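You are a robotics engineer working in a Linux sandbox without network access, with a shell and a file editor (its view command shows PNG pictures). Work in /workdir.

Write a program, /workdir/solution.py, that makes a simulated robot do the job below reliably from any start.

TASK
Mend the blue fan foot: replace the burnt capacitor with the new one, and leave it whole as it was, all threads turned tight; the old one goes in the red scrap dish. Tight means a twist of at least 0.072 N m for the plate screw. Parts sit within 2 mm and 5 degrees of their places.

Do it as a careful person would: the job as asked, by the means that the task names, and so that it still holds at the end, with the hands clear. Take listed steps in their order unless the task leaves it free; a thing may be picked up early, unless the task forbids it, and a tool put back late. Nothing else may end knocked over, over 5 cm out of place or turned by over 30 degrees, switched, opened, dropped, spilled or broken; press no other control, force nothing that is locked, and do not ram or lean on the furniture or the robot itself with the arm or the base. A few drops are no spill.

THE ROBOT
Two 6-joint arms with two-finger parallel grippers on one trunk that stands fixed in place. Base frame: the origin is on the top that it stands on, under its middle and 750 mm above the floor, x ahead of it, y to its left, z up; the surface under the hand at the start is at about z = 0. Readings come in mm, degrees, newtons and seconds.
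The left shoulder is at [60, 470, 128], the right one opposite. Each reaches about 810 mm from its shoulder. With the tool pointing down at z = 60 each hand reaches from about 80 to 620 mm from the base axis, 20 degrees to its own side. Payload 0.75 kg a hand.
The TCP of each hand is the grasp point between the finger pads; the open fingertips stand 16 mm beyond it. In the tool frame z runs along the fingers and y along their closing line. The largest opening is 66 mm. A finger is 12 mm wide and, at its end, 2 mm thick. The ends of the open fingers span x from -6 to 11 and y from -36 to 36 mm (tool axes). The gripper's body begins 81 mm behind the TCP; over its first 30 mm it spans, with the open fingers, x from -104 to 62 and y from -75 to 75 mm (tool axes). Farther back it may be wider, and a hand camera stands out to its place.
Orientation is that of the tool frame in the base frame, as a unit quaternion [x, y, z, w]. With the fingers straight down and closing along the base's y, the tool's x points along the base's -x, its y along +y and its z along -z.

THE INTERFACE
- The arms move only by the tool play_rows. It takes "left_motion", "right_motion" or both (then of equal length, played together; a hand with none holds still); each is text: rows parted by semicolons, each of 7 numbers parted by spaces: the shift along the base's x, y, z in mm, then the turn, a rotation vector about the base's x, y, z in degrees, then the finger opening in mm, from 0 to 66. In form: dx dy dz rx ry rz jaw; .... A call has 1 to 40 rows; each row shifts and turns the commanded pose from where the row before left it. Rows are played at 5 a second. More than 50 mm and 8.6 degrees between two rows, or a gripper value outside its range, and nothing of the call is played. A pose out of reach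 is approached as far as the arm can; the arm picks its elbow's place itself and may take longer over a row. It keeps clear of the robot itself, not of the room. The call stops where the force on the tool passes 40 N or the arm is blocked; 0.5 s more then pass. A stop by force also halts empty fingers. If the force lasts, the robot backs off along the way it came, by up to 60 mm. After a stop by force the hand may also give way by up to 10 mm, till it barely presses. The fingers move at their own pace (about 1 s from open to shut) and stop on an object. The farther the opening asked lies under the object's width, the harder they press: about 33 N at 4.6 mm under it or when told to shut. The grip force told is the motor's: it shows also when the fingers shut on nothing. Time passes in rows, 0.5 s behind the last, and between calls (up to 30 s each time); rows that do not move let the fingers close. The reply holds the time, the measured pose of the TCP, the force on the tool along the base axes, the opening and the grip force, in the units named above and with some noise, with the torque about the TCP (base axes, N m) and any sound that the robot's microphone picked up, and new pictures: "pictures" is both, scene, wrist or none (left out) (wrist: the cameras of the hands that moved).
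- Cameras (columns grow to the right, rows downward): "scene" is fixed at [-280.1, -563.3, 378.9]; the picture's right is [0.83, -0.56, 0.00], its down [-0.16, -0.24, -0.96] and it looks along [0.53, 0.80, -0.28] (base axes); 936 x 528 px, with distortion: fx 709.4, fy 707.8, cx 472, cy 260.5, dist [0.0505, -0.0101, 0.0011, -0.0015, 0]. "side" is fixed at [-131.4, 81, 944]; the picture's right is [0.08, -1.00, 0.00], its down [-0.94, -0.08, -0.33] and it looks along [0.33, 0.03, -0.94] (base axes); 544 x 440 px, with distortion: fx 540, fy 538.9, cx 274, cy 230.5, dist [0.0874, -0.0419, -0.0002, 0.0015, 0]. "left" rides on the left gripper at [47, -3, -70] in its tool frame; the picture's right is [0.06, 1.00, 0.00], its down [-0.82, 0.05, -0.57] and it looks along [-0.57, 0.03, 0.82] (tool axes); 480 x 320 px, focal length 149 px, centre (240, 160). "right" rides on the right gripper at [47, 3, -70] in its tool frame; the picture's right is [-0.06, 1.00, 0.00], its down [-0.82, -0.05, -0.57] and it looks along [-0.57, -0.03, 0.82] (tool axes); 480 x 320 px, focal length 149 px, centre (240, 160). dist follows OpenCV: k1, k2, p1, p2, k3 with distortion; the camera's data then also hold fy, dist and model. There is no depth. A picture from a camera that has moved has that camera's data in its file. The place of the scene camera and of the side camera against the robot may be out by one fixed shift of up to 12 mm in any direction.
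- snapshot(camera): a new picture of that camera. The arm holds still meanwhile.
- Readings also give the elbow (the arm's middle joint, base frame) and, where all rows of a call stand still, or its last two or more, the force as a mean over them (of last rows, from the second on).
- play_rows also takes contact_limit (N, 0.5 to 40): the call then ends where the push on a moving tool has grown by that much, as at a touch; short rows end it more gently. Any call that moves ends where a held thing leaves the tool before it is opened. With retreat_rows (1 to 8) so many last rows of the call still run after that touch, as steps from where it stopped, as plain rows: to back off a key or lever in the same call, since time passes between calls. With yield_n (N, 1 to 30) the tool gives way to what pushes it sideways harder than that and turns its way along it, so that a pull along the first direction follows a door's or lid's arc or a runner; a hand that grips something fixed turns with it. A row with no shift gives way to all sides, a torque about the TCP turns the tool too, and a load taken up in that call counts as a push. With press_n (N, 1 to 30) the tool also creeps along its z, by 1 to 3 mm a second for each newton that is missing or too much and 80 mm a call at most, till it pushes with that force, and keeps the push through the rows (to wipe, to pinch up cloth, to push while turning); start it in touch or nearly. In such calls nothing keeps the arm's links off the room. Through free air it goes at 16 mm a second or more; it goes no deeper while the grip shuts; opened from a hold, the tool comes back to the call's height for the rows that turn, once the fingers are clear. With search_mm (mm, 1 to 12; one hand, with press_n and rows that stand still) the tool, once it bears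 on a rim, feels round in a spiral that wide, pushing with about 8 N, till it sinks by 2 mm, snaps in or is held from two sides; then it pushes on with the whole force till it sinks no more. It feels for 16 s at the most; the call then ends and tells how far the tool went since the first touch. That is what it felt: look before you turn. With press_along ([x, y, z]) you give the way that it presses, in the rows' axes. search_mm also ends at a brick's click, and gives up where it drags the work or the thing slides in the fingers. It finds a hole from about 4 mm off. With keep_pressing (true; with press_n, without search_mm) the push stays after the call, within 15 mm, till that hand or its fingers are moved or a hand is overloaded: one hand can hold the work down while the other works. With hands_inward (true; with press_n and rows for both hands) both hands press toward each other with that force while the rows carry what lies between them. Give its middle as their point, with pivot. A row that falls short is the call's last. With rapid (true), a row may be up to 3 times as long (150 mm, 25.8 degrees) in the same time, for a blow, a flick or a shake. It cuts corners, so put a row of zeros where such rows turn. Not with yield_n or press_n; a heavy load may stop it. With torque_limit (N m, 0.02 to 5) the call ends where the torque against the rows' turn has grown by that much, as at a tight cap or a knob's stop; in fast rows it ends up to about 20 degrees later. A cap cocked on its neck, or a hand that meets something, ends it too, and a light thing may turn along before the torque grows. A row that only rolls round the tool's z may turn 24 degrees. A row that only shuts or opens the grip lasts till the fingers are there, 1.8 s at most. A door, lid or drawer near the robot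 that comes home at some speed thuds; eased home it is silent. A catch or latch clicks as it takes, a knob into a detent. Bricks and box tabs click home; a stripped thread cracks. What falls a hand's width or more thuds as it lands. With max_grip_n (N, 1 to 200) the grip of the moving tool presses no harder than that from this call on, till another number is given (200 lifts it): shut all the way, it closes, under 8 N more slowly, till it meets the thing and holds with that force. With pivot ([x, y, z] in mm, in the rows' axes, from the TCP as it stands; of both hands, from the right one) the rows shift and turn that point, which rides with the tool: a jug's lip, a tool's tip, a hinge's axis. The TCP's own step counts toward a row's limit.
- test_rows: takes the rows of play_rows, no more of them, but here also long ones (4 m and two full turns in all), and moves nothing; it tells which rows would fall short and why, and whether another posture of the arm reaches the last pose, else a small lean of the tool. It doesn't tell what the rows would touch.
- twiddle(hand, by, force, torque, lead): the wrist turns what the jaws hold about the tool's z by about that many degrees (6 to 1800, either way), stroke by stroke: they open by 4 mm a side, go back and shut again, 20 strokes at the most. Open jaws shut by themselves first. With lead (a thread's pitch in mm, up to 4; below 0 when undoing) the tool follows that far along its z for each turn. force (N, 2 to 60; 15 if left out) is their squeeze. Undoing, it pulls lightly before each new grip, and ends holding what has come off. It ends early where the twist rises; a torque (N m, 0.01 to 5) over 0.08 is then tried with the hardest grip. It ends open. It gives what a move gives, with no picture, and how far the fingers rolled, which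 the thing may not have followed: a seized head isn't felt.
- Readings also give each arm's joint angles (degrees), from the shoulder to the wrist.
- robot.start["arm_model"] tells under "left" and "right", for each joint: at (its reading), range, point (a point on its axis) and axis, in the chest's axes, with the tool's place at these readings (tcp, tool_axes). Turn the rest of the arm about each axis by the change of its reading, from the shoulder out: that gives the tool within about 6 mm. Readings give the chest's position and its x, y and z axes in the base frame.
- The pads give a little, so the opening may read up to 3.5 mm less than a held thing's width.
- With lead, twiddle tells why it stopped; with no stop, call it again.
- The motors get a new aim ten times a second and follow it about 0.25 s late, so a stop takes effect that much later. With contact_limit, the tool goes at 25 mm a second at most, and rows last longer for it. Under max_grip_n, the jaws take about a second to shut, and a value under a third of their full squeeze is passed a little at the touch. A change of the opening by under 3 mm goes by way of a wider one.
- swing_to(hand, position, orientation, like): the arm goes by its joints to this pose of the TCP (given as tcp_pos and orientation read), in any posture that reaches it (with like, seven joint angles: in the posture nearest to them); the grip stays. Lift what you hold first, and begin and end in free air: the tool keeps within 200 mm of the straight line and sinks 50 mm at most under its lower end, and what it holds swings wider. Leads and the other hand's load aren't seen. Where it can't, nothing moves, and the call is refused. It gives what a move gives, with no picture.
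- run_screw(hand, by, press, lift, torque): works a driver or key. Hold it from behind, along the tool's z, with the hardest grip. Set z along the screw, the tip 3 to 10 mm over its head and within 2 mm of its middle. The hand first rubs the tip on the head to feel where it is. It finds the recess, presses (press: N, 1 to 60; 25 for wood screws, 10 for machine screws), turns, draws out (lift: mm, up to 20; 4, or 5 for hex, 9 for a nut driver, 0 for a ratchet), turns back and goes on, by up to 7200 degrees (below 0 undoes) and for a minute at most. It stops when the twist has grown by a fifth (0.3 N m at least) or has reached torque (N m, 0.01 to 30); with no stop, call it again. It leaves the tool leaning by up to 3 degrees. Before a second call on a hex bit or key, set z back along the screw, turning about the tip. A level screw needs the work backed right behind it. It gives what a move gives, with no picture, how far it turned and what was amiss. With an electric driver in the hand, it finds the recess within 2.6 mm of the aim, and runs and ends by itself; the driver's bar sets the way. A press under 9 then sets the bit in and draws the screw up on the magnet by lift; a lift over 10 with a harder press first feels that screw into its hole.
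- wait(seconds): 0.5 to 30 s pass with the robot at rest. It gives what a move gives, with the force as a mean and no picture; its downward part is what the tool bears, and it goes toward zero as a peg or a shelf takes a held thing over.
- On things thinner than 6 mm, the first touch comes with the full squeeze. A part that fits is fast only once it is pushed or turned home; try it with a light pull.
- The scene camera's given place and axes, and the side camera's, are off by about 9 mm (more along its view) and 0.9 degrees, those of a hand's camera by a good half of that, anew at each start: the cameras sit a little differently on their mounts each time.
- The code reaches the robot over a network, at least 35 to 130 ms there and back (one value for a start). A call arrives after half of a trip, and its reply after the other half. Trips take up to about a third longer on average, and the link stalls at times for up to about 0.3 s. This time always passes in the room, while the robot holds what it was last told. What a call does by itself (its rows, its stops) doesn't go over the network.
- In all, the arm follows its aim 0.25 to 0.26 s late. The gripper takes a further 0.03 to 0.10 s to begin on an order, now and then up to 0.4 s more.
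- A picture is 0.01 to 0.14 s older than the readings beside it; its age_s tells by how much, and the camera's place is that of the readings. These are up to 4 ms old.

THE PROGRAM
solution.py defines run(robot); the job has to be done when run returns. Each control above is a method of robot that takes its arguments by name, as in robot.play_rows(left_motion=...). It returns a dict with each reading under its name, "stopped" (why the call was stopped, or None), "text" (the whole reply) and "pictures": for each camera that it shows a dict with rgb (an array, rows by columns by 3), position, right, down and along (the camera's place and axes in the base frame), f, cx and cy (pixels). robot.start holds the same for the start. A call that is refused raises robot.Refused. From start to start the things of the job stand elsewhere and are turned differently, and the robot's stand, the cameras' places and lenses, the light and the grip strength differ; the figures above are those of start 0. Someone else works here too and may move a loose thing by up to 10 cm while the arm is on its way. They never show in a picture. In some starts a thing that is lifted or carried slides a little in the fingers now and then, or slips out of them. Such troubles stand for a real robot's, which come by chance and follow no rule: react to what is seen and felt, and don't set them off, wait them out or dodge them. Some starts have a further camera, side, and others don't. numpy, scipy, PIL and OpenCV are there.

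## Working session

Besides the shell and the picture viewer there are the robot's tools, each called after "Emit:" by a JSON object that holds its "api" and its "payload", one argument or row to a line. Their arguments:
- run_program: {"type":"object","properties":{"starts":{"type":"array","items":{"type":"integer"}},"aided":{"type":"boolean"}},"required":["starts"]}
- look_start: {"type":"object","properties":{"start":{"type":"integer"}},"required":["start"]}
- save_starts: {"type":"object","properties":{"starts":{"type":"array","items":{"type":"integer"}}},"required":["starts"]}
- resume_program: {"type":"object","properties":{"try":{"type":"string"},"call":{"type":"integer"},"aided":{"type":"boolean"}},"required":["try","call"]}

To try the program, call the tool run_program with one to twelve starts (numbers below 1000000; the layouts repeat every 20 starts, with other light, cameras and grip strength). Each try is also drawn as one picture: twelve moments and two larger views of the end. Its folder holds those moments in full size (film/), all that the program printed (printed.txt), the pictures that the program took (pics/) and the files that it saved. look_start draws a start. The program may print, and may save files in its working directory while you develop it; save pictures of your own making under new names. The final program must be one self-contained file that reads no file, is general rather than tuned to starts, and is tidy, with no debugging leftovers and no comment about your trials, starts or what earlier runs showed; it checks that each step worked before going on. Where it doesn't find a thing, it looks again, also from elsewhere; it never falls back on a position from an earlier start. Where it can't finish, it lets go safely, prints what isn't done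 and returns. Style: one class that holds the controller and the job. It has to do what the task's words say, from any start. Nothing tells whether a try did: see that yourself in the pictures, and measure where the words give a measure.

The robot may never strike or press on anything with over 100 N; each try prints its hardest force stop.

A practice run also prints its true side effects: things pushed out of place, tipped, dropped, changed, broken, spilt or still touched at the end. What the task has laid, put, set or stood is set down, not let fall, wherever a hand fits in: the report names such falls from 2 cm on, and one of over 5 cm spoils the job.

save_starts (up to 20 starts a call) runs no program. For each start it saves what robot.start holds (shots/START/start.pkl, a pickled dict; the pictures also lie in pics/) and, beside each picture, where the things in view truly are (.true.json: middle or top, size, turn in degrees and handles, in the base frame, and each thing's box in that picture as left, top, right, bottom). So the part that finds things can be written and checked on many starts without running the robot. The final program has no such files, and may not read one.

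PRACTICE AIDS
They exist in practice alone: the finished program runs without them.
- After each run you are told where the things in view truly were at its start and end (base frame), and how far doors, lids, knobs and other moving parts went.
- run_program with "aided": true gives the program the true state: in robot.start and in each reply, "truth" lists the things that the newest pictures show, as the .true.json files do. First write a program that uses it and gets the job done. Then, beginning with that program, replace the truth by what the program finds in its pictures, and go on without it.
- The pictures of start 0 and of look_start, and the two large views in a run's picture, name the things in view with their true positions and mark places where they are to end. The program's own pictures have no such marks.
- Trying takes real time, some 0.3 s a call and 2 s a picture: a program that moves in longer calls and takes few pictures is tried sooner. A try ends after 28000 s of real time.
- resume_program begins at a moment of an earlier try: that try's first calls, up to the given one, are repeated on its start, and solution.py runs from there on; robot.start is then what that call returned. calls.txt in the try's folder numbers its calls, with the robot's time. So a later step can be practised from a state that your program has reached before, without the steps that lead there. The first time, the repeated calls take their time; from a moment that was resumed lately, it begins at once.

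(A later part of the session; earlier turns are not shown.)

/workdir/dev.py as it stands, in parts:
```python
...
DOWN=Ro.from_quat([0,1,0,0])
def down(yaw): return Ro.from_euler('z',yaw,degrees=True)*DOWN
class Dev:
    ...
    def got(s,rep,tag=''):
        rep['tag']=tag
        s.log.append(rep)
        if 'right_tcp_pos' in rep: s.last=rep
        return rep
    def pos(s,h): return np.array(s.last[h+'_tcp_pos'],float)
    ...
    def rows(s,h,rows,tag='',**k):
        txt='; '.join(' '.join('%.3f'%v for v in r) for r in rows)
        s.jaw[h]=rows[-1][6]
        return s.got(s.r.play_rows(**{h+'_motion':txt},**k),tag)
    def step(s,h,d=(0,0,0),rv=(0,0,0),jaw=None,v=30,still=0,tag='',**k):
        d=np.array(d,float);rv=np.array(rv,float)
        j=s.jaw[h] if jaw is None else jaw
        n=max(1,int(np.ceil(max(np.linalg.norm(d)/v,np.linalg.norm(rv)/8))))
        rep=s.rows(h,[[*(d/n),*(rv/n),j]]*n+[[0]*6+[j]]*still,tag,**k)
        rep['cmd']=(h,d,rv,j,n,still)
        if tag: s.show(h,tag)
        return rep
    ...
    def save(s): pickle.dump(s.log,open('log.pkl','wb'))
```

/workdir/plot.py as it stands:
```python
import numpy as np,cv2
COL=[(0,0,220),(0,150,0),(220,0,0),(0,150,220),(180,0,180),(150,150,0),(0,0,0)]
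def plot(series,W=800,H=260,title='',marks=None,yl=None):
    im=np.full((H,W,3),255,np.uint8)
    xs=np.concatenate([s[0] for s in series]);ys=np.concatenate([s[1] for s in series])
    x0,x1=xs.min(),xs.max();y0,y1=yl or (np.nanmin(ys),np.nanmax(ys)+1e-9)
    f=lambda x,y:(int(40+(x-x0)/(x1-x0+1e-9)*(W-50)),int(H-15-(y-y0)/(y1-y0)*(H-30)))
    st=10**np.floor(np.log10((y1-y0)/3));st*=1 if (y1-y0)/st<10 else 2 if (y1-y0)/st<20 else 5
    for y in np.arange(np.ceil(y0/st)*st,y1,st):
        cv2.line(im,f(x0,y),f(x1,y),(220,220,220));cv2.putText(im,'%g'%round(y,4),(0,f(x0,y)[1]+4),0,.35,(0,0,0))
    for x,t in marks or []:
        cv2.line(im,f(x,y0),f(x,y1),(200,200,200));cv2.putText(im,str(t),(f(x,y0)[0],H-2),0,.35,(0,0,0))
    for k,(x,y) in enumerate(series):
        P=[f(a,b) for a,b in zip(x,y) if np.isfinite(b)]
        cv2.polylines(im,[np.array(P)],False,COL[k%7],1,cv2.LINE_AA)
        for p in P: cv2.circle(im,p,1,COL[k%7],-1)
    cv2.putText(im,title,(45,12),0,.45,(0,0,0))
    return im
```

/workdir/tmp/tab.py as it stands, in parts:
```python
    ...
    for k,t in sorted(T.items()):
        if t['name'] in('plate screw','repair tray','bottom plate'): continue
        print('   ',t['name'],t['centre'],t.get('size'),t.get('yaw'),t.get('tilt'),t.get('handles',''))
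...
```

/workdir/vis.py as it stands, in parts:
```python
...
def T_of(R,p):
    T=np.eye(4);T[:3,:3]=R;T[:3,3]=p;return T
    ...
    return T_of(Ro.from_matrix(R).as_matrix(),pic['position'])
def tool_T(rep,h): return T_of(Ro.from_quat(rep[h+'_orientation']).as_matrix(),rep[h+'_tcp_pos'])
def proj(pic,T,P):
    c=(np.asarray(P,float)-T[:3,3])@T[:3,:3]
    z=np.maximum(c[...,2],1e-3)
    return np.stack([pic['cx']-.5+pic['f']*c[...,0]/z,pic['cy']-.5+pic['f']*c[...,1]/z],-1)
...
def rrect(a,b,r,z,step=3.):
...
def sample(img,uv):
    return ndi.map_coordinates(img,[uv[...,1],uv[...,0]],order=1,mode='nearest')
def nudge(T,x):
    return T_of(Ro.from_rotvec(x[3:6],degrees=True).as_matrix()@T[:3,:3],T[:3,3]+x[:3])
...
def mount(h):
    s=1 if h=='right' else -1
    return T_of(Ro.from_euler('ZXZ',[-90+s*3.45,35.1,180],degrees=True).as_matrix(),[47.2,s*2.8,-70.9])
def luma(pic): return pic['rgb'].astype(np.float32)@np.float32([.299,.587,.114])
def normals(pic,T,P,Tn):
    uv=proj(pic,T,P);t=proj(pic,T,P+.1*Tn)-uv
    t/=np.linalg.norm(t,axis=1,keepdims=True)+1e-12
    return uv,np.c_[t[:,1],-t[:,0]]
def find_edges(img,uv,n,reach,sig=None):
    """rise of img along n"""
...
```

```bash
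cd /workdir; cat >> vis.py <<'E'
FINGER=np.array([[15.86,23.03,-33.42,6.02,.76,16.3],[9.71,.1,14.7,.16,-.07,14.99],[-2.85,-.28,17.22,-27.91,6.75,-52.09],[1.75,6.1,-20.23,7.76,6.07,-43.11],[8.23,6.37,-44.49,17.25,7.59,-54.1],[16.75,7.69,-56.49,5.58,7.55,-56.57]]).reshape(-1,2,3)
def finger_pts(o,SEG=None):
    A=[];B=[]
    for s in(-1,1):
        for k,((a,b),n) in enumerate(zip(FINGER if SEG is None else SEG,[20,4,30,8,10,8])):
            if k>2 and o<40: continue
            t=np.linspace(*((.25,.75) if k==1 else (.1,.9)),n)[:,None]
            A.append((a+(b-a)*t+[0,o/2,0])*[1,s,1]);B.append(np.tile((b-a)*[1,s,1]/np.linalg.norm(b-a)*-s,(n,1)))
    return np.vstack(A),np.vstack(B)
def solve(f,x,sig,steps=8):
    r=f(x);J=np.array([(f(x+1e-3*e)-r)/1e-3 for e in np.eye(len(x))]).T;dx=0*x;W=np.diag(1/np.asarray(sig,float)**2)
    for _ in range(steps):
        Jw=J.T/(1+(r+J@dx)**2)
        H=Jw@J+W
        dx=-np.linalg.solve(H,Jw@r+W@x)
    return x+dx,r+J@dx,H
def fit_mount(h,V):
    g=np.arange(-18,18.1,1.5);G=np.stack(np.meshgrid(g,g,g),-1).reshape(-1,3);T0=mount(h)
    G=G[np.linalg.norm(G@T0[:3,:3]/[3,3,6],axis=1)<4.5];sc=0
    for pic,o in V:
        A,B=finger_pts(o);uv,n=normals(pic,T0,A,B);Y=np.log(luma(pic)+15)
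        uv=proj(pic,T0,A[None]-G[:,None]);sc=sc+np.clip(sample(Y,uv+3*n)-sample(Y,uv-3*n),-.5,.5).sum(1)
    x=np.r_[G[np.argmax(sc)],0,0,0]
    for reach in(6,4,3,2,2):
        M=[]
        for pic,o in V:
            A,B=finger_pts(o);uv,n=normals(pic,nudge(T0,x),A,B);d,g=find_edges(luma(pic),uv,n,reach);ok=g>4
            M.append((A[ok],(uv+d[:,None]*n)[ok],n[ok]))
        A,q,n=map(np.vstack,zip(*M))
        x,r,H=solve(lambda x:((proj(pic,nudge(T0,x),A)-q)*n).sum(1)*6/reach,x,[4,4,6,.2,.2,.2])
    return nudge(T0,x),x,np.mean(abs(r)<1.5)
def finger_mask(pic,M,o):
    m=np.zeros(pic['rgb'].shape[:2],np.uint8)
    P=np.array([[7,0,16],[-2,0,16],[-33,7,-66],[-33,7,-85],[-33,300,-85],[16,300,-33],[16,23,-33]],float)
    for s in(-1,1): cv2.fillPoly(m,[np.round(proj(pic,M,(P+[0,o/2,0])*[1,s,1])).astype(np.int32)],1)
    return m
def prep(pic,M,o):
    m=finger_mask(pic,M,o);rgb=pic['rgb'].astype(np.float32);Y=luma(pic)
    core=cv2.erode(m,np.ones((9,9)))>0;core&=Y<np.percentile(Y[core],70)
    grey=rgb[core].mean(0)
    v=dict(pic);v['bal']=rgb*(grey.mean()/grey);v['Y']=Y;v['free']=1-cv2.dilate(m,np.ones((7,7))).astype(np.float32);v['grey']=grey
    b=cv2.GaussianBlur(v['bal'],(0,0),.7)
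    v['blue']=np.clip((np.log((b[...,2]+25)/(b[...,0]+25))-.15)/.25,0,1)*v['free']
    return v
def find_foot(v,T):
    best=(-1e9,);res=3.;n=34
    g=np.abs(np.arange(-n,n+1)*res)
    X,Y=np.meshgrid(np.arange(-n,n+1)*res,np.arange(-n,n+1)*res,indexing='ij');K=[]
    for yaw in range(-12,13,4):
        c,s=np.cos(np.radians(yaw)),np.sin(np.radians(yaw))
        a,b=abs(c*X+s*Y)-50,abs(c*Y-s*X)-50
        d=np.hypot(np.maximum(a,0),np.maximum(b,0))+np.minimum(np.maximum(a,b),0)-27.5
        ring=np.exp(-.5*(d/3)**2);ins=(d<-9);out=(d>12)&(d<25)
        K.append((yaw,(ring/ring.sum()-.5*ins/ins.sum()-.5*out/out.sum()).astype(np.float32)))
    X,Y=np.meshgrid(np.arange(-30,420,res),np.arange(-280,340,res),indexing='ij');P=np.stack([X,Y,np.full(X.shape,52.)],-1)
    for rx in(-6,-3,0,3,6):
        for ry in(-6,-3,0,3,6):
            for dz in(-10,0,10):
                T1=nudge(T,np.array([0,0,dz,rx,ry,0.]));uv=proj(v,T1,P).astype(np.float32);im=cv2.remap(v['blue'],uv[...,0],uv[...,1],cv2.INTER_LINEAR)
                for yaw,k in K:
                    sc=cv2.matchTemplate(im,k,cv2.TM_CCORR);i,j=np.unravel_index(np.argmax(sc),sc.shape)
                    if sc[i,j]>best[0]: best=(sc[i,j],T1,T_of(Ro.from_euler('z',yaw,degrees=True).as_matrix(),[X[i+n,j+n],Y[i+n,j+n],0]))
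    return best[0],np.linalg.inv(best[2])@best[1]
RIM_O,RIM_N=rrect(80,80,30,52)
RIM_T=np.c_[-RIM_N[:,1],RIM_N[:,0],RIM_N[:,2]]
def fit_rim(v,T0,sig,wide=True):
    x=np.zeros(6);mid=RIM_O-2.5*RIM_N
    for reach in((14,8,4) if wide else (5,)):
        T=nudge(T0,x);s=np.arange(-reach,reach+.1,.5)
        def at(img,k): return sample(img,proj(v,T,mid[:,None]+(s+k)[None,:,None]*RIM_N[:,None]))
        sc=(at(v['blue'],-1)+at(v['blue'],1)-at(v['blue'],-5)-at(v['blue'],5))/2*at(v['free'],0)
        i=sc.argmax(1);uv,n=normals(v,T,mid+s[i][:,None]*RIM_N,RIM_T)
        ok=(sc.max(1)>.25)&(uv>3).all(1)&(uv<[476,316]).all(1)
        x,r,H=solve(lambda x:((proj(v,nudge(T0,x),mid)-uv)*n).sum(1)[ok]*4/reach,x,sig)
    P=np.vstack([RIM_O,RIM_O-5*RIM_N]);N=np.vstack([RIM_N,-RIM_N]);Tn=np.vstack([RIM_T,-RIM_T])
    for reach in(2.5,1.5,1.5):
        T=nudge(T0,x);uv,n=normals(v,T,P,Tn)
        w=((proj(v,T,P-2.5*N)-uv)*n).sum(1);n*=np.sign(w)[:,None];w=np.minimum(abs(w),2.5)[:,None]
        dY=sample(v['Y'],uv+w*n)-sample(v['Y'],uv-1.5*n)
        n*=np.where((dY<0)&(np.arange(len(P))<len(RIM_O)),-1,1)[:,None]
        d,g=find_edges(v['Y'],uv,n,reach,reach);vis=(sample(v['free'],uv)>.99)&(uv>3).all(1)&(uv<[476,316]).all(1)
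        ok=(g>4)&vis;q=uv+d[:,None]*n;wt=np.clip(g/15,.3,1)*np.clip(w[:,0]/2,.3,1)
        x,r,H=solve(lambda x:(((proj(v,nudge(T0,x),P)-q)*n).sum(1)*wt)[ok]*5/reach,x,sig)
    return nudge(T0,x),dict(n=int(vis.sum()),good=np.sum(abs(r/wt[ok])<2.5)/max(1,vis.sum()),H=H,q=q[ok],r=r,x=x)
def fk(m,q,chest=(0,0,128.)):
    T=np.eye(4);A=[];P=[]
    for a,p,d in zip(np.array(m['axis']),np.array(m['point'])+chest,np.asarray(q)-m['at']):
        if not a.any(): continue
        a=a/np.linalg.norm(a);A.append(T[:3,:3]@a);P.append(T[:3,:3]@p+T[:3,3])
        R=cv2.Rodrigues(a*np.radians(d))[0];T=T@T_of(R,p-R@p)
    T=T@T_of(Ro.from_matrix(np.array(m['tool_axes']).T).as_matrix(),np.array(m['tcp'])+chest)
    A=np.array(A);P=np.array(P)
    return T,np.vstack([np.radians(np.cross(A,T[:3,3]-P)).T,A.T]),A,P
def diff(A,B): return np.r_[A[:3,3]-B[:3,3],Ro.from_matrix(A[:3,:3]@B[:3,:3].T).as_rotvec(degrees=True)]
E
cat > tmp/a4.py <<'E'
import sys;sys.path.insert(0,'.')
from vis import *
import pickle,time
np.set_printoptions(precision=2,suppress=True,linewidth=160,floatmode='fixed')
D={};ims=[]
for st in(0,3,4,7):
    L=pickle.load(open(f'runs/005_start{st}/log.pkl','rb'));F=T_of(np.eye(3),[185,80 if st==7 else 30,0])
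    for h in('right','left'):
        R=[r for r in L if r.get('pictures') and h in r['pictures']]
        M,x,g=fit_mount(h,[(r['pictures'][h],r[h+'_opening']) for r in R[1:3]])
        M2,x2,g=fit_mount(h,[(r['pictures'][h],r[h+'_opening']) for r in R[:5]])
        r=R[4];v=prep(r['pictures'][h],M,66);t0=time.time();sc,T=find_foot(v,tool_T(r,h)@M);t1=time.time()-t0
        T,i=fit_rim(v,T,[10,10,10,3,3,3]);print(st,h,x,x2-x,'%.2f %.2f %.1fs'%(g,sc,t1),v['grey'])
        m=L[0]['arm_model'][h];J=fk(m,r[h+'_joint angles'])[1];dq=np.linalg.solve(J,diff(F@T@np.linalg.inv(M),tool_T(r,h)));out=[]
        for k,r in enumerate(R[3:]):
            v=prep(r['pictures'][h],M,66);Tm,J,_,_=fk(m,r[h+'_joint angles'])
            T,i=fit_rim(v,np.linalg.inv(F)@nudge(tool_T(r,h),J@dq)@M,[10,10,10,3,3,3])
            e=diff(F@T@np.linalg.inv(M),tool_T(r,h));out.append((r[h+'_joint angles'],tool_T(r,h),F@T,M,i['H'],m,r[h+'_force']))
            if st==0 and h=='right': print(k,i['n'],'%.2f'%i['good'],e,np.linalg.solve(J,e),np.sqrt(np.diag(np.linalg.inv(i['H'])))[[0,2,3]])
            if k in(2,13,15) and h=='right':
                im=cv2.resize(np.clip(v['bal'],0,255).astype(np.uint8)[:220,60:420],None,fx=1.5,fy=1.5,interpolation=cv2.INTER_CUBIC)
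                for u,rr in zip(i['q'],i['r']): im[int((u[1]+.5)*1.5)%330,int((u[0]-59.5)*1.5)%540]=(0,255,0) if abs(rr)<1.5 else (255,0,0)
                ims.append(im)
        D[st,h]=out
pickle.dump(D,open('tmp/cal.pkl','wb'))
cv2.imwrite('tmp/m.png',np.vstack([np.hstack(ims[i:i+3]) for i in range(0,12,3)])[...,::-1])
E
time python3 tmp/a4.py
```

```text
0 right [-3.08  0.65  1.03 -0.16  0.24  0.45] [-0.03 -0.06 -0.01 -0.03  0.02 -0.02] 0.96 0.64 0.7s [25.40 22.84 19.78]
0 384 0.83 [ 3.94 -9.87 -0.97 -0.99  2.11  4.16] [-1.63 -0.76  1.35  1.70  0.97 -5.41] [2.13 0.68 0.22]
1 345 0.94 [ 5.91 -9.42 -0.60 -1.11  2.51  4.23] [-1.79 -0.50  0.96  2.15  1.23 -5.75] [1.16 0.22 0.12]
2 318 0.94 [ 3.92 -9.11 -0.66 -1.29  1.83  3.98] [-1.27 -0.52  0.98  1.56  1.23 -5.23] [0.64 0.11 0.08]
3 299 0.92 [ 2.99 -8.04 -0.15 -1.47  2.28  3.97] [-1.23 -0.08  0.17  1.77  1.85 -5.20] [0.46 0.18 0.11]
4 282 0.94 [ 2.12 -6.87 -0.25 -1.42  2.06  4.08] [-1.04  0.02  0.00  1.64  1.76 -5.12] [0.31 0.09 0.17]
5 290 0.93 [ 2.43 -5.85 -0.41 -1.17  1.80  4.03] [-0.97  0.04  0.01  1.43  1.45 -4.98] [0.45 0.16 0.12]
6 238 0.96 [ 2.49 -5.22 -0.51 -1.19  1.34  4.05] [-0.79  0.12 -0.11  0.99  1.40 -4.84] [0.69 0.09 0.11]
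7 285 0.89 [ 2.11 -6.02 -0.20 -1.12  1.87  4.01] [-0.96  0.07 -0.05  1.47  1.60 -4.94] [0.45 0.15 0.12]
8 324 0.92 [ 3.20 -7.84  0.47 -1.32  2.28  4.07] [-1.24  0.04 -0.09  1.75  2.07 -5.15] [0.61 0.20 0.13]
9 313 0.95 [ 3.93 -9.27 -0.13 -1.10  2.00  4.15] [-1.29 -0.60  1.09  1.58  1.19 -5.40] [0.54 0.10 0.08]
10 297 0.96 [ 4.29 -8.11 -0.02 -1.44  1.53  4.00] [-1.09 -0.09  0.20  1.04  1.75 -5.05] [0.46 0.22 0.11]
11 296 0.93 [ 3.62 -9.11 -0.21 -1.30  1.85  3.78] [-1.20 -0.56  1.00  1.48  1.15 -5.17] [0.35 0.07 0.05]
12 303 0.94 [ 2.42 -8.43  0.01 -1.05  1.91  3.83] [-1.21 -0.23  0.37  1.38  1.53 -5.23] [0.53 0.37 0.09]
13 295 0.94 [ 2.19 -8.56  0.07 -1.20  1.65  3.60] [-1.12 -0.23  0.34  1.23  1.62 -5.02] [0.35 0.26 0.07]
14 139 0.96 [ 0.20 -7.00  1.96 -2.04  2.38  3.45] [-0.92  0.50 -1.21  1.44  3.42 -4.80] [0.82 0.70 0.23]
15 156 0.92 [-0.80 -6.08 -0.35 -0.73  0.15  3.90] [-0.11 -0.70  1.24 -0.18  0.12 -3.97] [0.85 0.82 0.36]
16 216 0.88 [ 3.90 -7.86 -0.17 -0.72  2.15  3.62] [-1.41 -0.10  0.25  1.53  1.37 -5.38] [0.21 0.51 0.12]
17 283 0.94 [ 3.57 -8.63  0.37 -1.45  1.99  3.84] [-1.32 -0.17  0.21  1.47  1.81 -5.51] [0.36 0.15 0.06]
18 293 0.90 [ 4.45 -9.04  0.31 -1.42  1.82  3.65] [-1.44 -0.48  0.69  1.67  1.42 -5.62] [0.32 0.22 0.06]
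19 264 0.80 [ 2.03 -8.11 -0.42 -1.61  1.34  3.63] [-0.86 -0.33  0.59  1.09  1.37 -4.88] [0.24 0.53 0.09]
20 236 0.91 [ 2.01 -6.55 -1.03 -1.38  1.42  3.48] [-0.89 -0.14  0.42  1.23  1.16 -4.78] [0.13 0.22 0.12]
21 284 0.93 [ 3.18 -8.85  0.60 -1.28  1.96  3.65] [-1.26 -0.26  0.36  1.34  1.76 -5.14] [0.39 0.17 0.06]
22 208 0.97 [ 3.71 -9.16 -0.45 -1.33  1.60  4.02] [-1.06 -0.77  1.51  1.23  0.95 -4.99] [0.60 0.08 0.12]
0 left [ 2.52  6.63  3.75 -0.75 -0.37 -0.15] [-0.00  0.10  0.05 -0.02 -0.03  0.05] 0.95 0.66 0.3s [26.41 25.68 23.27]
3 right [ 3.95  1.11 -6.24  0.50  0.03  0.14] [-0.01 -0.11  0.01 -0.03 -0.02 -0.04] 0.88 0.63 0.3s [23.52 20.46 16.25]
3 left [-0.83  2.73 -5.88  0.09 -0.28 -0.23] [-0.03  0.20 -0.02  0.07  0.04  0.07] 0.95 0.63 0.3s [32.00 30.08 25.42]
4 right [ 4.11  4.75 -3.95  0.35 -0.05  0.37] [-0.05 -0.11 -0.03 -0.05  0.02 -0.03] 0.95 0.20 0.2s [10.94 21.82 26.50]
4 left [ 0.55  3.62 -2.40 -0.18  0.60 -0.20] [-0.05  0.09 -0.01  0.04  0.03  0.01] 0.95 0.62 0.3s [28.30 26.57 22.67]
7 right [ 0.93 -1.77  5.22  0.05  0.16 -0.31] [-0.01 -0.03 -0.00 -0.01  0.02 -0.01] 0.96 0.70 0.3s [21.31 19.17 16.79]
7 left [-5.38  1.73  4.43  0.73  0.04 -0.05] [ 0.05  0.21  0.02  0.05 -0.05  0.10] 0.95 0.68 0.3s [24.47 21.85 19.24]
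real	0m18.402s
user	0m17.147s
sys	0m1.271s
```

View /workdir/tmp/m.png

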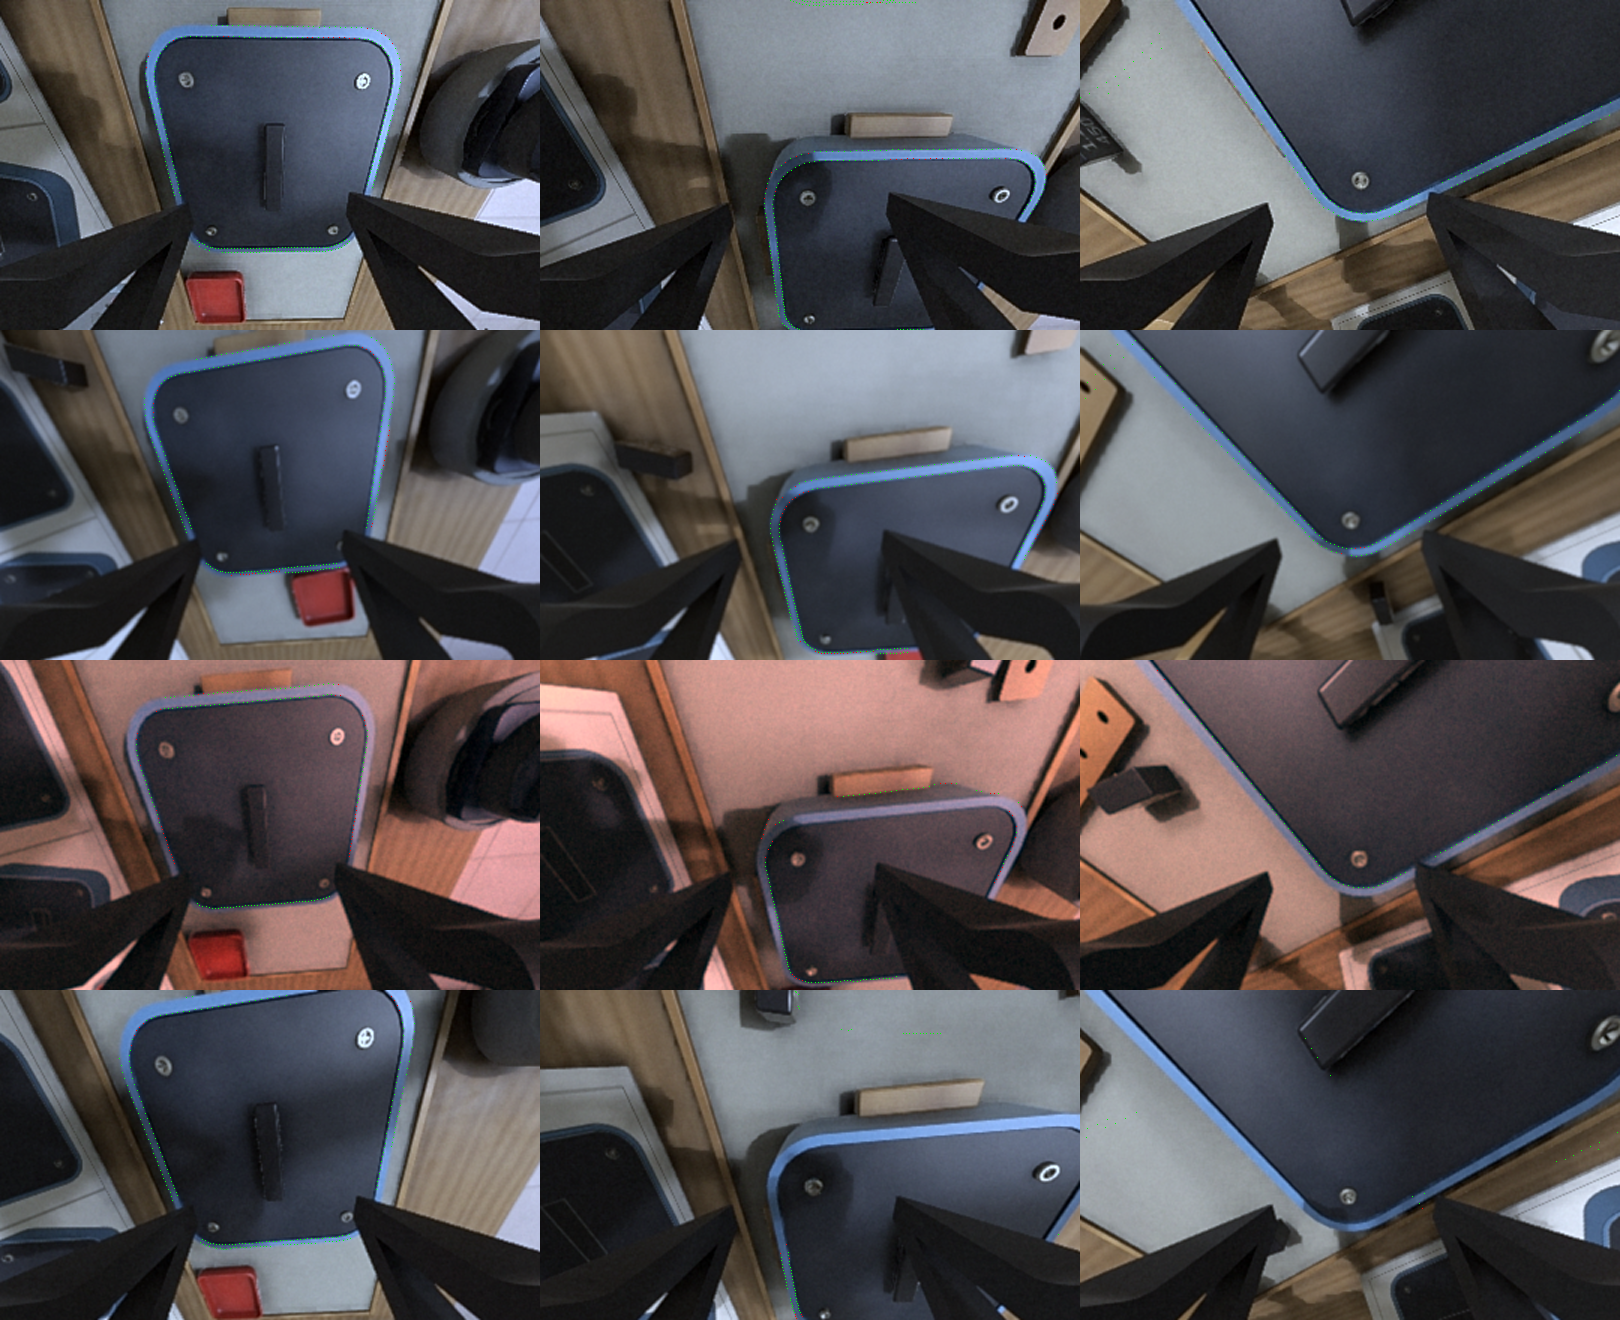

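```bash
cd /workdir; python3 - <<'E'
s=open('vis.py').read()
a=s.index("    v=dict(pic);v['bal']");b=s.index("    return v\ndef find_foot")
s=s[:a]+'''    v=dict(pic);v['Y']=Y;v['free']=1-cv2.dilate(m,np.ones((7,7))).astype(np.float32);v['grey']=grey
    px=cv2.blur(rgb,(3,3))[v['free']>0];px=px[px.max(1)<245];lo,hi=np.percentile(px[:,2]+px[:,1]+px[:,0],[80,97]);sm=px.sum(1)
    white=np.median(px[(sm>=lo)&(sm<=hi)],0);v['white']=white
    v['bal']=np.maximum((rgb-grey)/(white-grey)*125+25,0)
    b=cv2.GaussianBlur(v['bal'],(0,0),.7)
    v['blue']=np.clip(((b[...,2]-b[...,0])/(b[...,2]+b[...,0]+80)-.09)/.08,0,1)*v['free']
'''+s[b:]
open('vis.py','w').write(s)
s=open('tmp/a4.py').read()
s=s.replace("dq=np.linalg.solve(J,diff(F@T@np.linalg.inv(M),tool_T(r,h)))","W=np.diag(1/np.array([1,1,1,.3,.3,.3])**2);HH=J.T@W@J+np.eye(6)/2;bb=J.T@W@diff(F@T@np.linalg.inv(M),tool_T(r,h));dq=np.linalg.solve(HH,bb)")
s=s.replace("            if st==0 and h=='right': print","            if i['good']>.6: HH+=J.T@W@J;bb+=J.T@W@e;dq=np.linalg.solve(HH,bb)\n            if i['good']<.75: print").replace("x2-x,","").replace("v['grey']","v['white']")
open('tmp/a4.py','w').write(s)
E
python3 tmp/a4.py
cat > tmp/a5.py <<'E'
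import sys;sys.path.insert(0,'.')
from vis import *
from plot import plot
import pickle
np.set_printoptions(precision=2,suppress=True,linewidth=160,floatmode='fixed')
D=pickle.load(open('tmp/cal.pkl','rb'));ims=[]
for (st,h),O in D.items():
    A=[];B=[];Ws=[];fe=[]
    for q,Tr,Tc,M,H,m,F in O:
        Tm,J,ax,P=fk(m,q);Tt=Tc@np.linalg.inv(M);e=diff(Tt,Tr);fe.append(diff(Tm,Tr))
        K=np.eye(6);K[:3,3:]=np.radians(np.cross(np.eye(3),Tt[:3,3]-Tc[:3,3])).T
        C=K@np.linalg.inv(H)@K.T+np.diag([.3,.3,.3,.1,.1,.1])**2
        R=Tt[:3,:3];G=np.zeros((6,6));G[:3,:3]=R;G[3:,3:]=R
        A.append(np.c_[J,np.eye(6)[:,:3],G[:,[0,1,3,4]]]);B.append(e);Ws.append(np.linalg.cholesky(np.linalg.inv(C)).T)
    A,B,Ws=map(np.array,(A,B,Ws))
    x,r,_=solve(lambda x:np.einsum('nij,nj->ni',Ws,A@x-B).ravel()/3,np.zeros(13),np.array([3]*6+[3]*3+[2,2,1,1])*3)
    E=B-A@x;print(st,h,x[:6],x[6:9],x[9:],E.std(0),np.abs(fe).max(0)[:3])
    if h=='right': ims.append(np.hstack([plot([(np.arange(len(E)),E[:,k]) for k in range(3)],W=600,H=200),plot([(np.arange(len(E)),E[:,k]) for k in range(3,6)],W=600,H=200)]))
cv2.imwrite('tmp/m2.png',np.vstack(ims))
E
python3 tmp/a5.py
```

```text
0 right [-3.08  0.65  1.03 -0.16  0.24  0.45] 0.96 0.44 0.4s [184.22 175.56 164.00]
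0 left [ 2.52  6.63  3.75 -0.75 -0.37 -0.15] 0.95 0.36 0.4s [211.33 212.00 209.22]
3 right [ 3.95  1.11 -6.24  0.50  0.03  0.14] 0.88 0.40 0.4s [180.78 170.44 157.89]
16 202 0.73 [ 1.95 -2.77 -4.05  0.31  0.17 -3.14] [-0.51 -0.35  1.38  0.42 -1.27  2.52] [0.24 0.75 0.20]
19 271 0.68 [ 0.00 -2.42 -5.10  0.02 -2.11 -3.26] [ 0.86 -0.27  1.49 -2.14 -1.39  4.82] [0.24 0.79 0.11]
3 left [-0.83  2.73 -5.88  0.09 -0.28 -0.23] 0.95 0.58 0.2s [202.89 193.11 176.22]
4 right [ 4.11  4.75 -3.95  0.35 -0.05  0.37] 0.95 0.52 0.2s [106.00 161.11 188.44]
0 384 0.65 [-7.90 -1.59 10.49 -1.80  1.08  0.30] [ 0.70  1.40 -4.14  0.53  4.77  0.52] [2.96 0.96 0.28]
10 312 0.67 [ 4.62 -4.74  1.63 -0.77  5.64 -0.50] [-2.66  1.13 -2.19  5.24  3.27 -2.03] [0.55 0.33 0.16]
16 201 0.64 [ 0.46 -6.18 -3.87  1.22  3.91 -1.06] [-2.00 -0.72  1.99  4.09 -0.93 -1.86] [0.29 0.78 0.20]
19 254 0.74 [-1.85 -6.73 -4.45 -0.34  1.59 -1.23] [-0.57 -0.63  1.86  1.60 -0.66  0.18] [0.24 0.72 0.10]
4 left [ 0.55  3.62 -2.40 -0.18  0.60 -0.20] 0.95 0.58 0.2s [196.67 189.89 175.11]
19 230 0.68 [ 2.83 -1.15 -4.49  0.76 -4.19 -2.76] [ 1.81  0.63  0.11 -4.65 -0.67  0.94] [0.19 0.60 0.11]
7 right [ 0.93 -1.77  5.22  0.05  0.16 -0.31] 0.96 0.36 0.2s [187.22 176.44 176.11]
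19 272 0.73 [-4.42  3.46 -1.19  1.00 -2.31 -1.75] [ 1.40 -0.25  0.69 -2.16 -1.61  3.65] [0.15 0.57 0.10]
7 left [-5.38  1.73  4.43  0.73  0.04 -0.05] 0.95 0.32 0.2s [218.67 201.22 202.89]
20 253 0.65 [-5.73 -2.05 -4.57 -2.07  0.70  1.29] [ 0.37 -0.58  1.68  1.19 -2.98  1.18] [0.11 0.18 0.13]
0 right [-0.49  0.02 -0.08  1.37  1.74 -4.49] [ 5.26 -1.46 -0.47] [ 2.01 -0.00 -0.07  0.02] [0.79 0.38 0.55 0.26 0.45 0.10] [0.52 0.41 0.56]
0 left [-0.86 -0.31  0.08  2.62 -1.56 -1.00] [-5.12  1.72 -1.05] [ 1.93 -0.10 -0.09  0.18] [0.57 0.41 0.53 0.25 0.23 0.11] [0.42 0.43 0.50]
3 right [ 0.21  0.07  0.15 -0.57  0.29  3.65] [ 1.43  0.32 -0.51] [ 1.73  0.17  0.14 -0.31] [0.55 0.54 1.10 0.39 0.35 0.14] [0.52 0.34 0.74]
3 left [-0.54 -0.12  0.15  1.43  3.09 -3.84] [10.17  1.43  0.44] [ 2.09 -0.01  0.06  0.07] [0.64 0.50 0.50 0.27 0.50 0.11] [0.67 0.48 0.48]
4 right [-0.88  0.14  0.12  2.98  0.84 -0.65] [ 3.30 -2.52  0.19] [ 1.95 -0.10 -0.11 -0.26] [1.69 1.05 2.71 0.50 0.72 0.14] [0.44 0.45 0.66]
4 left [ 1.31  0.50 -0.16 -3.90  0.17  0.13] [ 0.80 -2.56 -0.29] [ 1.72 -0.12 -0.03  0.05] [0.74 0.52 0.71 0.29 0.33 0.12] [0.51 0.42 0.46]
7 right [ 0.55  0.03 -0.20 -1.53 -0.86  2.87] [-3.57  0.36 -0.84] [ 1.87  0.15 -0.05  0.02] [0.52 0.41 0.50 0.21 0.22 0.11] [0.70 0.38 0.85]
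7 left [-0.29  0.03  0.35  1.29 -1.33  0.61] [-2.65  0.69 -0.76] [ 1.85 -0.00 -0.02 -0.12] [0.63 0.42 0.72 0.27 0.33 0.10] [0.46 0.59 0.42]
```

View /workdir/tmp/m2.png

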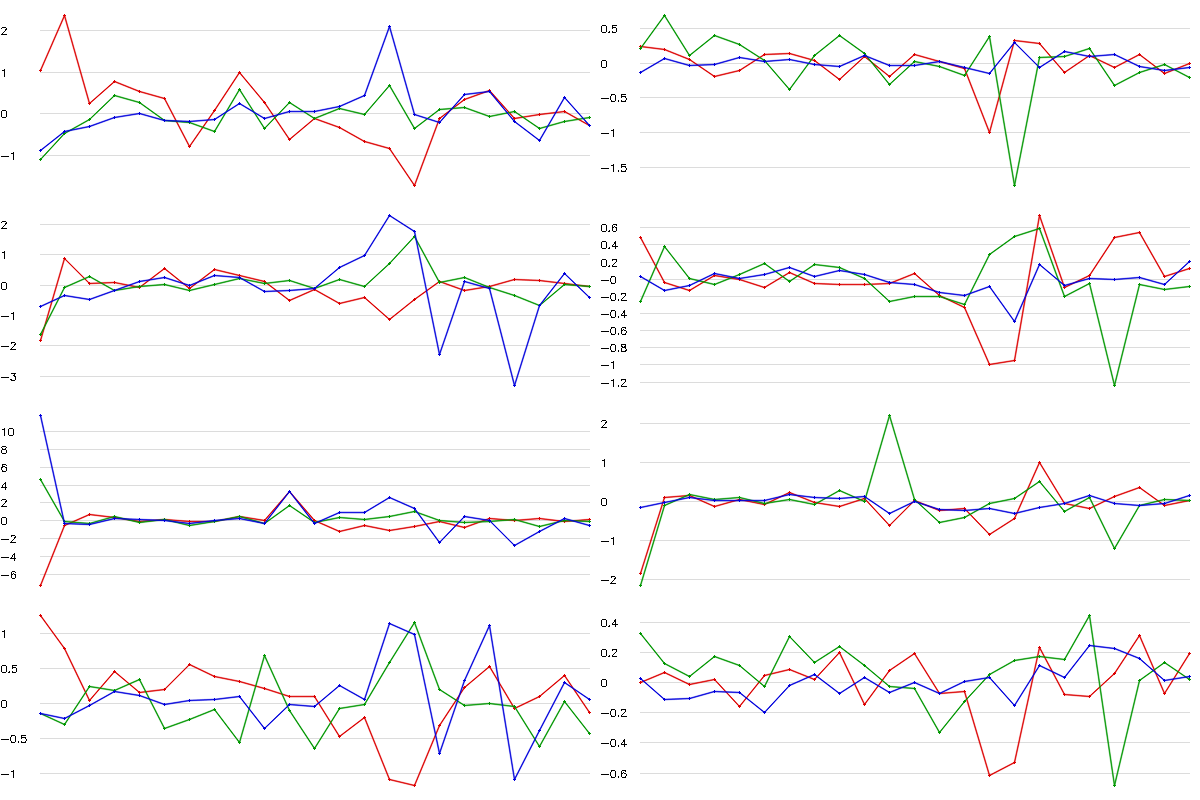

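```bash
cd /workdir; sed -i 's/5.58,7.55,-56.57\]\]).reshape(-1,2,3)/5.58,7.55,-56.57]]).reshape(-1,2,3)-[1.9,0,0]/' vis.py
cat > dev2.py <<'E'
class Cal:
    def __init__(s,d,h):
        s.d=d;s.h=h;s.m=d.r.start['arm_model'][h];s.F=None;s.x=np.zeros(9)
        s.H=np.diag(1/np.array([1,.5,.5,3,3,4,10,10,2.])**2);s.b=np.zeros(9)
    def A(s,r=None):
        r=r or s.d.last;return np.c_[fk(s.m,r[s.h+'_joint angles'])[1],np.eye(6)[:,:3]]
    def pose(s,r=None):
        r=r or s.d.last;return np.linalg.inv(s.F)@nudge(tool_T(r,s.h),s.A(r)@s.x)
    def look(s,r=None):
        h=s.h;r=r or s.d.step(h,still=1,pictures='wrist');v=prep(r['pictures'][h],s.M,r[h+'_opening'])
        if s.F is None:
            sc,T=find_foot(v,tool_T(r,h)@s.M);s.F=T_of(np.eye(3),(tool_T(r,h)@s.M@np.linalg.inv(T))[:3,3]*[1,1,0])
        else: T=s.pose(r)@s.M
        T,i=fit_rim(v,T,[10,10,10,3,3,3]);Tt=T@np.linalg.inv(s.M)
        K=np.eye(6);K[:3,3:]=np.radians(np.cross(np.eye(3),Tt[:3,3]-T[:3,3])).T
        W=np.linalg.inv(4*K@np.linalg.inv(i['H'])@K.T+np.diag([.3,.3,.3,.1,.1,.1])**2);A=s.A(r)
        print('look',i['n'],'%.2f'%i['good'],diff(Tt,s.pose(r)))
        if i['good']>.7:
            s.H+=A.T@W@A;s.b+=A.T@W@diff(s.F@Tt,tool_T(r,h));s.x=np.linalg.solve(s.H,s.b)
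    def go(s,p,yaw,**k):
        e=diff(T_of(down(yaw).as_matrix(),p),s.pose());return s.d.step(s.h,e[:3],e[3:],**k)
    def show(s,tag=''):
        r=s.d.last;h=s.h;P=s.pose()
        print(tag,'t',r['t'],P[:3,3],(Ro.from_matrix(P[:3,:3])*DOWN.inv()).as_euler('zxy',degrees=True),'F',r[h+'_force'],'M',r[h+'_moment'],'o',r[h+'_opening'],r[h+'_gripper_force'],r['stopped'])
def extra(r):
    return [l for l in r['text'].split('\n') if not l.startswith(('left_','right_','chest','t:','left joints','right joints'))]
def things(r,*n): return [(t['name'],t['centre'],t['yaw'],t['tilt']) for t in r.get('truth',[]) if any(k in t['name'] for k in n) and 'centre' in t]
E
cat > exp4.py <<'E'
def run(robot):
    d=Dev(robot)
    try:
        h='right';c=Cal(d,h)
        d.go(h,[185,10,200],down(90),still=2)
        V=[]
        for j in(30,66):
            r=d.step(h,jaw=j,still=3,pictures='wrist');V.append((r['pictures'][h],r[h+'_opening']))
        c.M,x,g=fit_mount(h,V);print(x,g)
        c.look(r)
        for p in([0,0,150],[0,0,110],[55,-55,100]):
            c.go(p,90,still=2);c.look()
        J=c.A()[:,:6]
        for j in range(6):
            for a in (1.5,-1.5,1.0,-1.0,.6,-.6):
                e=J[:,j]*a
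                r=d.rows(h,[[*e,66]]+[[0]*6+[66]]*2+[[*-e,66]]);r['pulse']=(j,a)
        for k in range(2):
            p=d.pos(h)+[1,1,1];q=d.last[h+'_orientation']
            r=d.got(robot.swing_to(hand=h,position=list(p),orientation=q));print('swing',d.pos(h)-p,extra(r));c.show()
        c.go([55,-55,78],90,jaw=20,still=3);c.show()
        for k in range(6):
            e=diff(T_of(down(90).as_matrix(),[55,-55,74]),c.pose())*.6;d.step(h,e[:3],e[3:]);c.show()
        r=d.step(h,still=6,press_n=2,pictures='wrist');c.show('press');print(extra(r))
        r=d.step(h,jaw=0,still=4,pictures='wrist');c.show('shut');print(extra(r),things(r,'screw'))
        for k in range(2):
            r=d.got(robot.twiddle(hand=h,by=-200,force=40,lead=-0.7));c.show('tw');print(extra(r))
            r=d.step(h,pictures='wrist');print(things(r,'plate screw'))
        pickle.dump((c.M,c.F,c.x,c.H,c.b),open('cal.pkl','wb'));print(repr(c.M),c.F,c.x)
    finally:
        d.save()
E
cat vis.py dev.py dev2.py exp4.py > solution.py
```

```text
(no output)
```

Emit:
{"api": "run_program", "payload": {
  "starts": [0],
  "aided": true
}}

```text
start 0: the program ran to its end; ended at 84 s after 60 calls; force stops 0; side effects: none; picture: runs/006_start0/film.png
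truly, at the start (base frame, mm): bottom plate middle [185.0, 30.0, 55.0], turned -90.0 degrees; new capacitor middle [141.0, -163.0, 21.0], turned 171.0 degrees; plate screw middle [130.0, 85.0, 47.0], turned -90.0 degrees; plate screw middle [240.0, 85.0, 47.0], turned -90.0 degrees; plate screw middle [130.0, -25.0, 47.0], turned -90.0 degrees; plate screw middle [240.0, -25.0, 47.0], turned -90.0 degrees; red scrap dish top [255.0, 215.0, 12.0], turned -90.0 degrees; cross screwdriver middle [255.0, -175.0, 112.0], turned 173.0 degrees; blue fan foot middle [185.0, 30.0, 30.0], turned -90.0 degrees; fan foot leaflet middle [462.0, 77.0, 133.0], turned -86.0 degrees; repair tray middle [185.0, 30.0, 42.0], turned -90.0 degrees; red scrap dish middle [255.0, 215.0, 17.0], turned -90.0 degrees
truly, at the end (base frame, mm): bottom plate middle [185.0, 30.0, 55.0], turned -90.0 degrees; new capacitor middle [141.0, -163.0, 21.0], turned 171.0 degrees; plate screw middle [130.0, 85.0, 47.0], turned -90.0 degrees; plate screw middle [240.0, 85.0, 47.0], turned -90.0 degrees; plate screw middle [130.0, -25.0, 47.0], turned -90.0 degrees; plate screw middle [240.0, -25.0, 47.0], turned -90.0 degrees; red scrap dish top [255.0, 215.0, 12.0], turned -90.0 degrees; repair tray middle [185.0, 30.0, 42.0], turned -90.0 degrees; blue fan foot middle [185.0, 30.0, 30.0], turned -90.0 degrees; cross screwdriver middle [255.0, -175.0, 112.0], turned 173.0 degrees; fan foot leaflet middle [462.0, 77.0, 133.0], turned -86.0 degrees; red scrap dish middle [255.0, 215.0, 17.0], turned -90.0 degrees
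45  1.16] F [-1.0, -2.4, -0.5] M [0.02, 0.0, 0.03] o 65.9 0.0 None
 t 69.1 [ 54.57 -52.77  75.58] [90.04 -0.07 -0.1 ] F [0.8, 2.4, 1.0] M [-0.04, 0.06, -0.07] o 20.3 0.0 None
 t 69.9 [ 54.28 -54.17  73.39] [90.03 -0.16 -0.02] F [0.9, 2.2, -0.2] M [-0.02, 0.07, -0.07] o 20.3 0.0 None
 t 70.7 [ 55.27 -54.56  73.3 ] [90.19 -0.14 -0.01] F [1.1, 3.0, -0.1] M [-0.03, -0.03, 0.0] o 20.3 0.1 None
 t 71.5 [ 54.96 -55.15  72.62] [90.19 -0.22  0.08] F [1.3, 3.7, -0.2] M [-0.08, -0.01, 0.05] o 20.3 0.2 None
 t 72.3 [ 55.07 -55.36  70.91] [90.18 -0.22 -0.1 ] F [1.2, 3.9, -0.6] M [-0.02, 0.05, 0.01] o 20.3 0.2 None
 t 73.1 [ 54.77 -55.96  70.82] [90.18 -0.39  0.07] F [-0.5, 2.1, -1.3] M [0.03, -0.02, 0.01] o 20.3 0.0 None
 t 73.9 [ 54.46 -56.04  72.63] [90.03 -0.13  0.15] F [1.1, 3.0, -0.2] M [-0.06, -0.02, 0.0] o 20.3 0.0 None
press t 75.9 [ 55.8  -53.15  72.03] [90.01  0.9  -0.13] F [0.2, 0.8, 0.1] M [-0.03, 0.01, 0.03] o 20.3 0.0 None
[]
shut t 77.7 [ 55.59 -53.74  71.04] [89.85  0.75  0.02] F [0.5, 2.2, 0.5] M [-0.03, -0.03, -0.01] o 0.0 23.3 None
[] [('plate screw', [130.0, 85.0, 47.0], -90.0, 0), ('plate screw', [240.0, 85.0, 47.0], -90.0, 0), ('plate screw', [130.0, -25.0, 47.0], -90.0, 0), ('plate screw', [240.0, -25.0, 47.0], -90.0, 0), ('cross screwdriver', [255.0, -175.0, 112.0], 173.0, 87)]
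tw t 79.8 [ 55.69 -53.93  70.75] [89.85  0.75  0.03] F [0.8, 1.9, 0.5] M [-0.06, 0.03, -0.01] o 0.0 23.5 the jaws are shut, and hold nothing
['fingers rolled: 0.0', 'strokes: 0', 'stopped: the jaws are shut, and hold nothing']
[('plate screw', [130.0, 85.0, 47.0], -90.0, 0), ('plate screw', [240.0, 85.0, 47.0], -90.0, 0), ('plate screw', [130.0, -25.0, 47.0], -90.0, 0), ('plate screw', [240.0, -25.0, 47.0], -90.0, 0)]
tw t 82.7 [ 55.89 -54.53  70.46] [89.85  0.76  0.03] F [-0.2, 1.5, 1.0] M [0.02, -0.01, 0.01] o 0.0 23.4 the jaws are shut, and hold nothing
['fingers rolled: 0.0', 'strokes: 0', 'stopped: the jaws are shut, and hold nothing']
[('plate screw', [130.0, 85.0, 47.0], -90.0, 0), ('plate screw', [240.0, 85.0, 47.0], -90.0, 0), ('plate screw', [130.0, -25.0, 47.0], -90.0, 0), ('plate screw', [240.0, -25.0, 47.0], -90.0, 0)]
array([[ -0.07,  -0.82,  -0.57,  42.23],
       [  1.  ,  -0.06,  -0.04,   3.42],
       [ -0.  ,  -0.57,   0.82, -69.85],
       [  0.  ,   0.  ,   0.  ,   1.  ]]) [[  1.     0.     0.   191.02]
 [  0.     1.     0.    44.  ]
 [  0.     0.     1.    -0.  ]
 [  0.     0.     0.     1.  ]] [-0.33  0.08 -0.13  1.34  1.68 -4.28 12.22  7.59 -0.22]
```

```bash
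cd /workdir; head -24 runs/006_start0/printed.txt | cut -c1-600
```

```text
[-4.97  0.62  1.05 -0.17  0.21  0.44] 0.9791666666666666
look 340 0.87 [10.25  1.74 -0.4  -0.77  2.07  4.23]
look 265 0.97 [-0.12  1.69  0.06 -0.48  0.19 -0.22]
look 209 0.96 [ 0.02 -0.16  0.24  0.16 -0.06  0.05]
look 292 0.95 [-0.87  0.18  0.86 -0.25 -0.24  0.11]
swing [-1.7 -1.9 -6.3] []
 t 66.9 [ 51.76 -57.11  90.05] [89.7  -1.17  0.62] F [-0.9, -2.4, -0.5] M [0.03, 0.0, 0.0] o 65.9 0.0 None
swing [-1.9 -3.3 -8.1] []
 t 67.7 [ 50.83 -59.41  83.07] [89.68 -2.45  1.16] F [-1.0, -2.4, -0.5] M [0.02, 0.0, 0.03] o 65.9 0.0 None
 t 69.1 [ 54.57 -52.77  75.58] [90.04 -0.07 -0.1 ] F [0.8, 2.4, 1.0] M [-0.04, 0.06, -0.07] o 20.3 0.0 None
 t 69.9 [ 54.28 -54.17  73.39] [90.03 -0.16 -0.02] F [0.9, 2.2, -0.2] M [-0.02, 0.07, -0.07] o 20.3 0.0 None
 t 70.7 [ 55.27 -54.56  73.3 ] [90.19 -0.14 -0.01] F [1.1, 3.0, -0.1] M [-0.03, -0.03, 0.0] o 20.3 0.1 None
 t 71.5 [ 54.96 -55.15  72.62] [90.19 -0.22  0.08] F [1.3, 3.7, -0.2] M [-0.08, -0.01, 0.05] o 20.3 0.2 None
 t 72.3 [ 55.07 -55.36  70.91] [90.18 -0.22 -0.1 ] F [1.2, 3.9, -0.6] M [-0.02, 0.05, 0.01] o 20.3 0.2 None
 t 73.1 [ 54.77 -55.96  70.82] [90.18 -0.39  0.07] F [-0.5, 2.1, -1.3] M [0.03, -0.02, 0.01] o 20.3 0.0 None
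 t 73.9 [ 54.46 -56.04  72.63] [90.03 -0.13  0.15] F [1.1, 3.0, -0.2] M [-0.06, -0.02, 0.0] o 20.3 0.0 None
press t 75.9 [ 55.8  -53.15  72.03] [90.01  0.9  -0.13] F [0.2, 0.8, 0.1] M [-0.03, 0.01, 0.03] o 20.3 0.0 None
[]
shut t 77.7 [ 55.59 -53.74  71.04] [89.85  0.75  0.02] F [0.5, 2.2, 0.5] M [-0.03, -0.03, -0.01] o 0.0 23.3 None
[] [('plate screw', [130.0, 85.0, 47.0], -90.0, 0), ('plate screw', [240.0, 85.0, 47.0], -90.0, 0), ('plate screw', [130.0, -25.0, 47.0], -90.0, 0), ('plate screw', [240.0, -25.0, 47.0], -90.0, 0), ('cross screwdriver', [255.0, -175.0, 112.0], 173.0, 87)]
tw t 79.8 [ 55.69 -53.93  70.75] [89.85  0.75  0.03] F [0.8, 1.9, 0.5] M [-0.06, 0.03, -0.01] o 0.0 23.5 the jaws are shut, and hold nothing
['fingers rolled: 0.0', 'strokes: 0', 'stopped: the jaws are shut, and hold nothing']
[('plate screw', [130.0, 85.0, 47.0], -90.0, 0), ('plate screw', [240.0, 85.0, 47.0], -90.0, 0), ('plate screw', [130.0, -25.0, 47.0], -90.0, 0), ('plate screw', [240.0, -25.0, 47.0], -90.0, 0)]
tw t 82.7 [ 55.89 -54.53  70.46] [89.85  0.76  0.03] F [-0.2, 1.5, 1.0] M [0.02, -0.01, 0.01] o 0.0 23.4 the jaws are shut, and hold nothing
```

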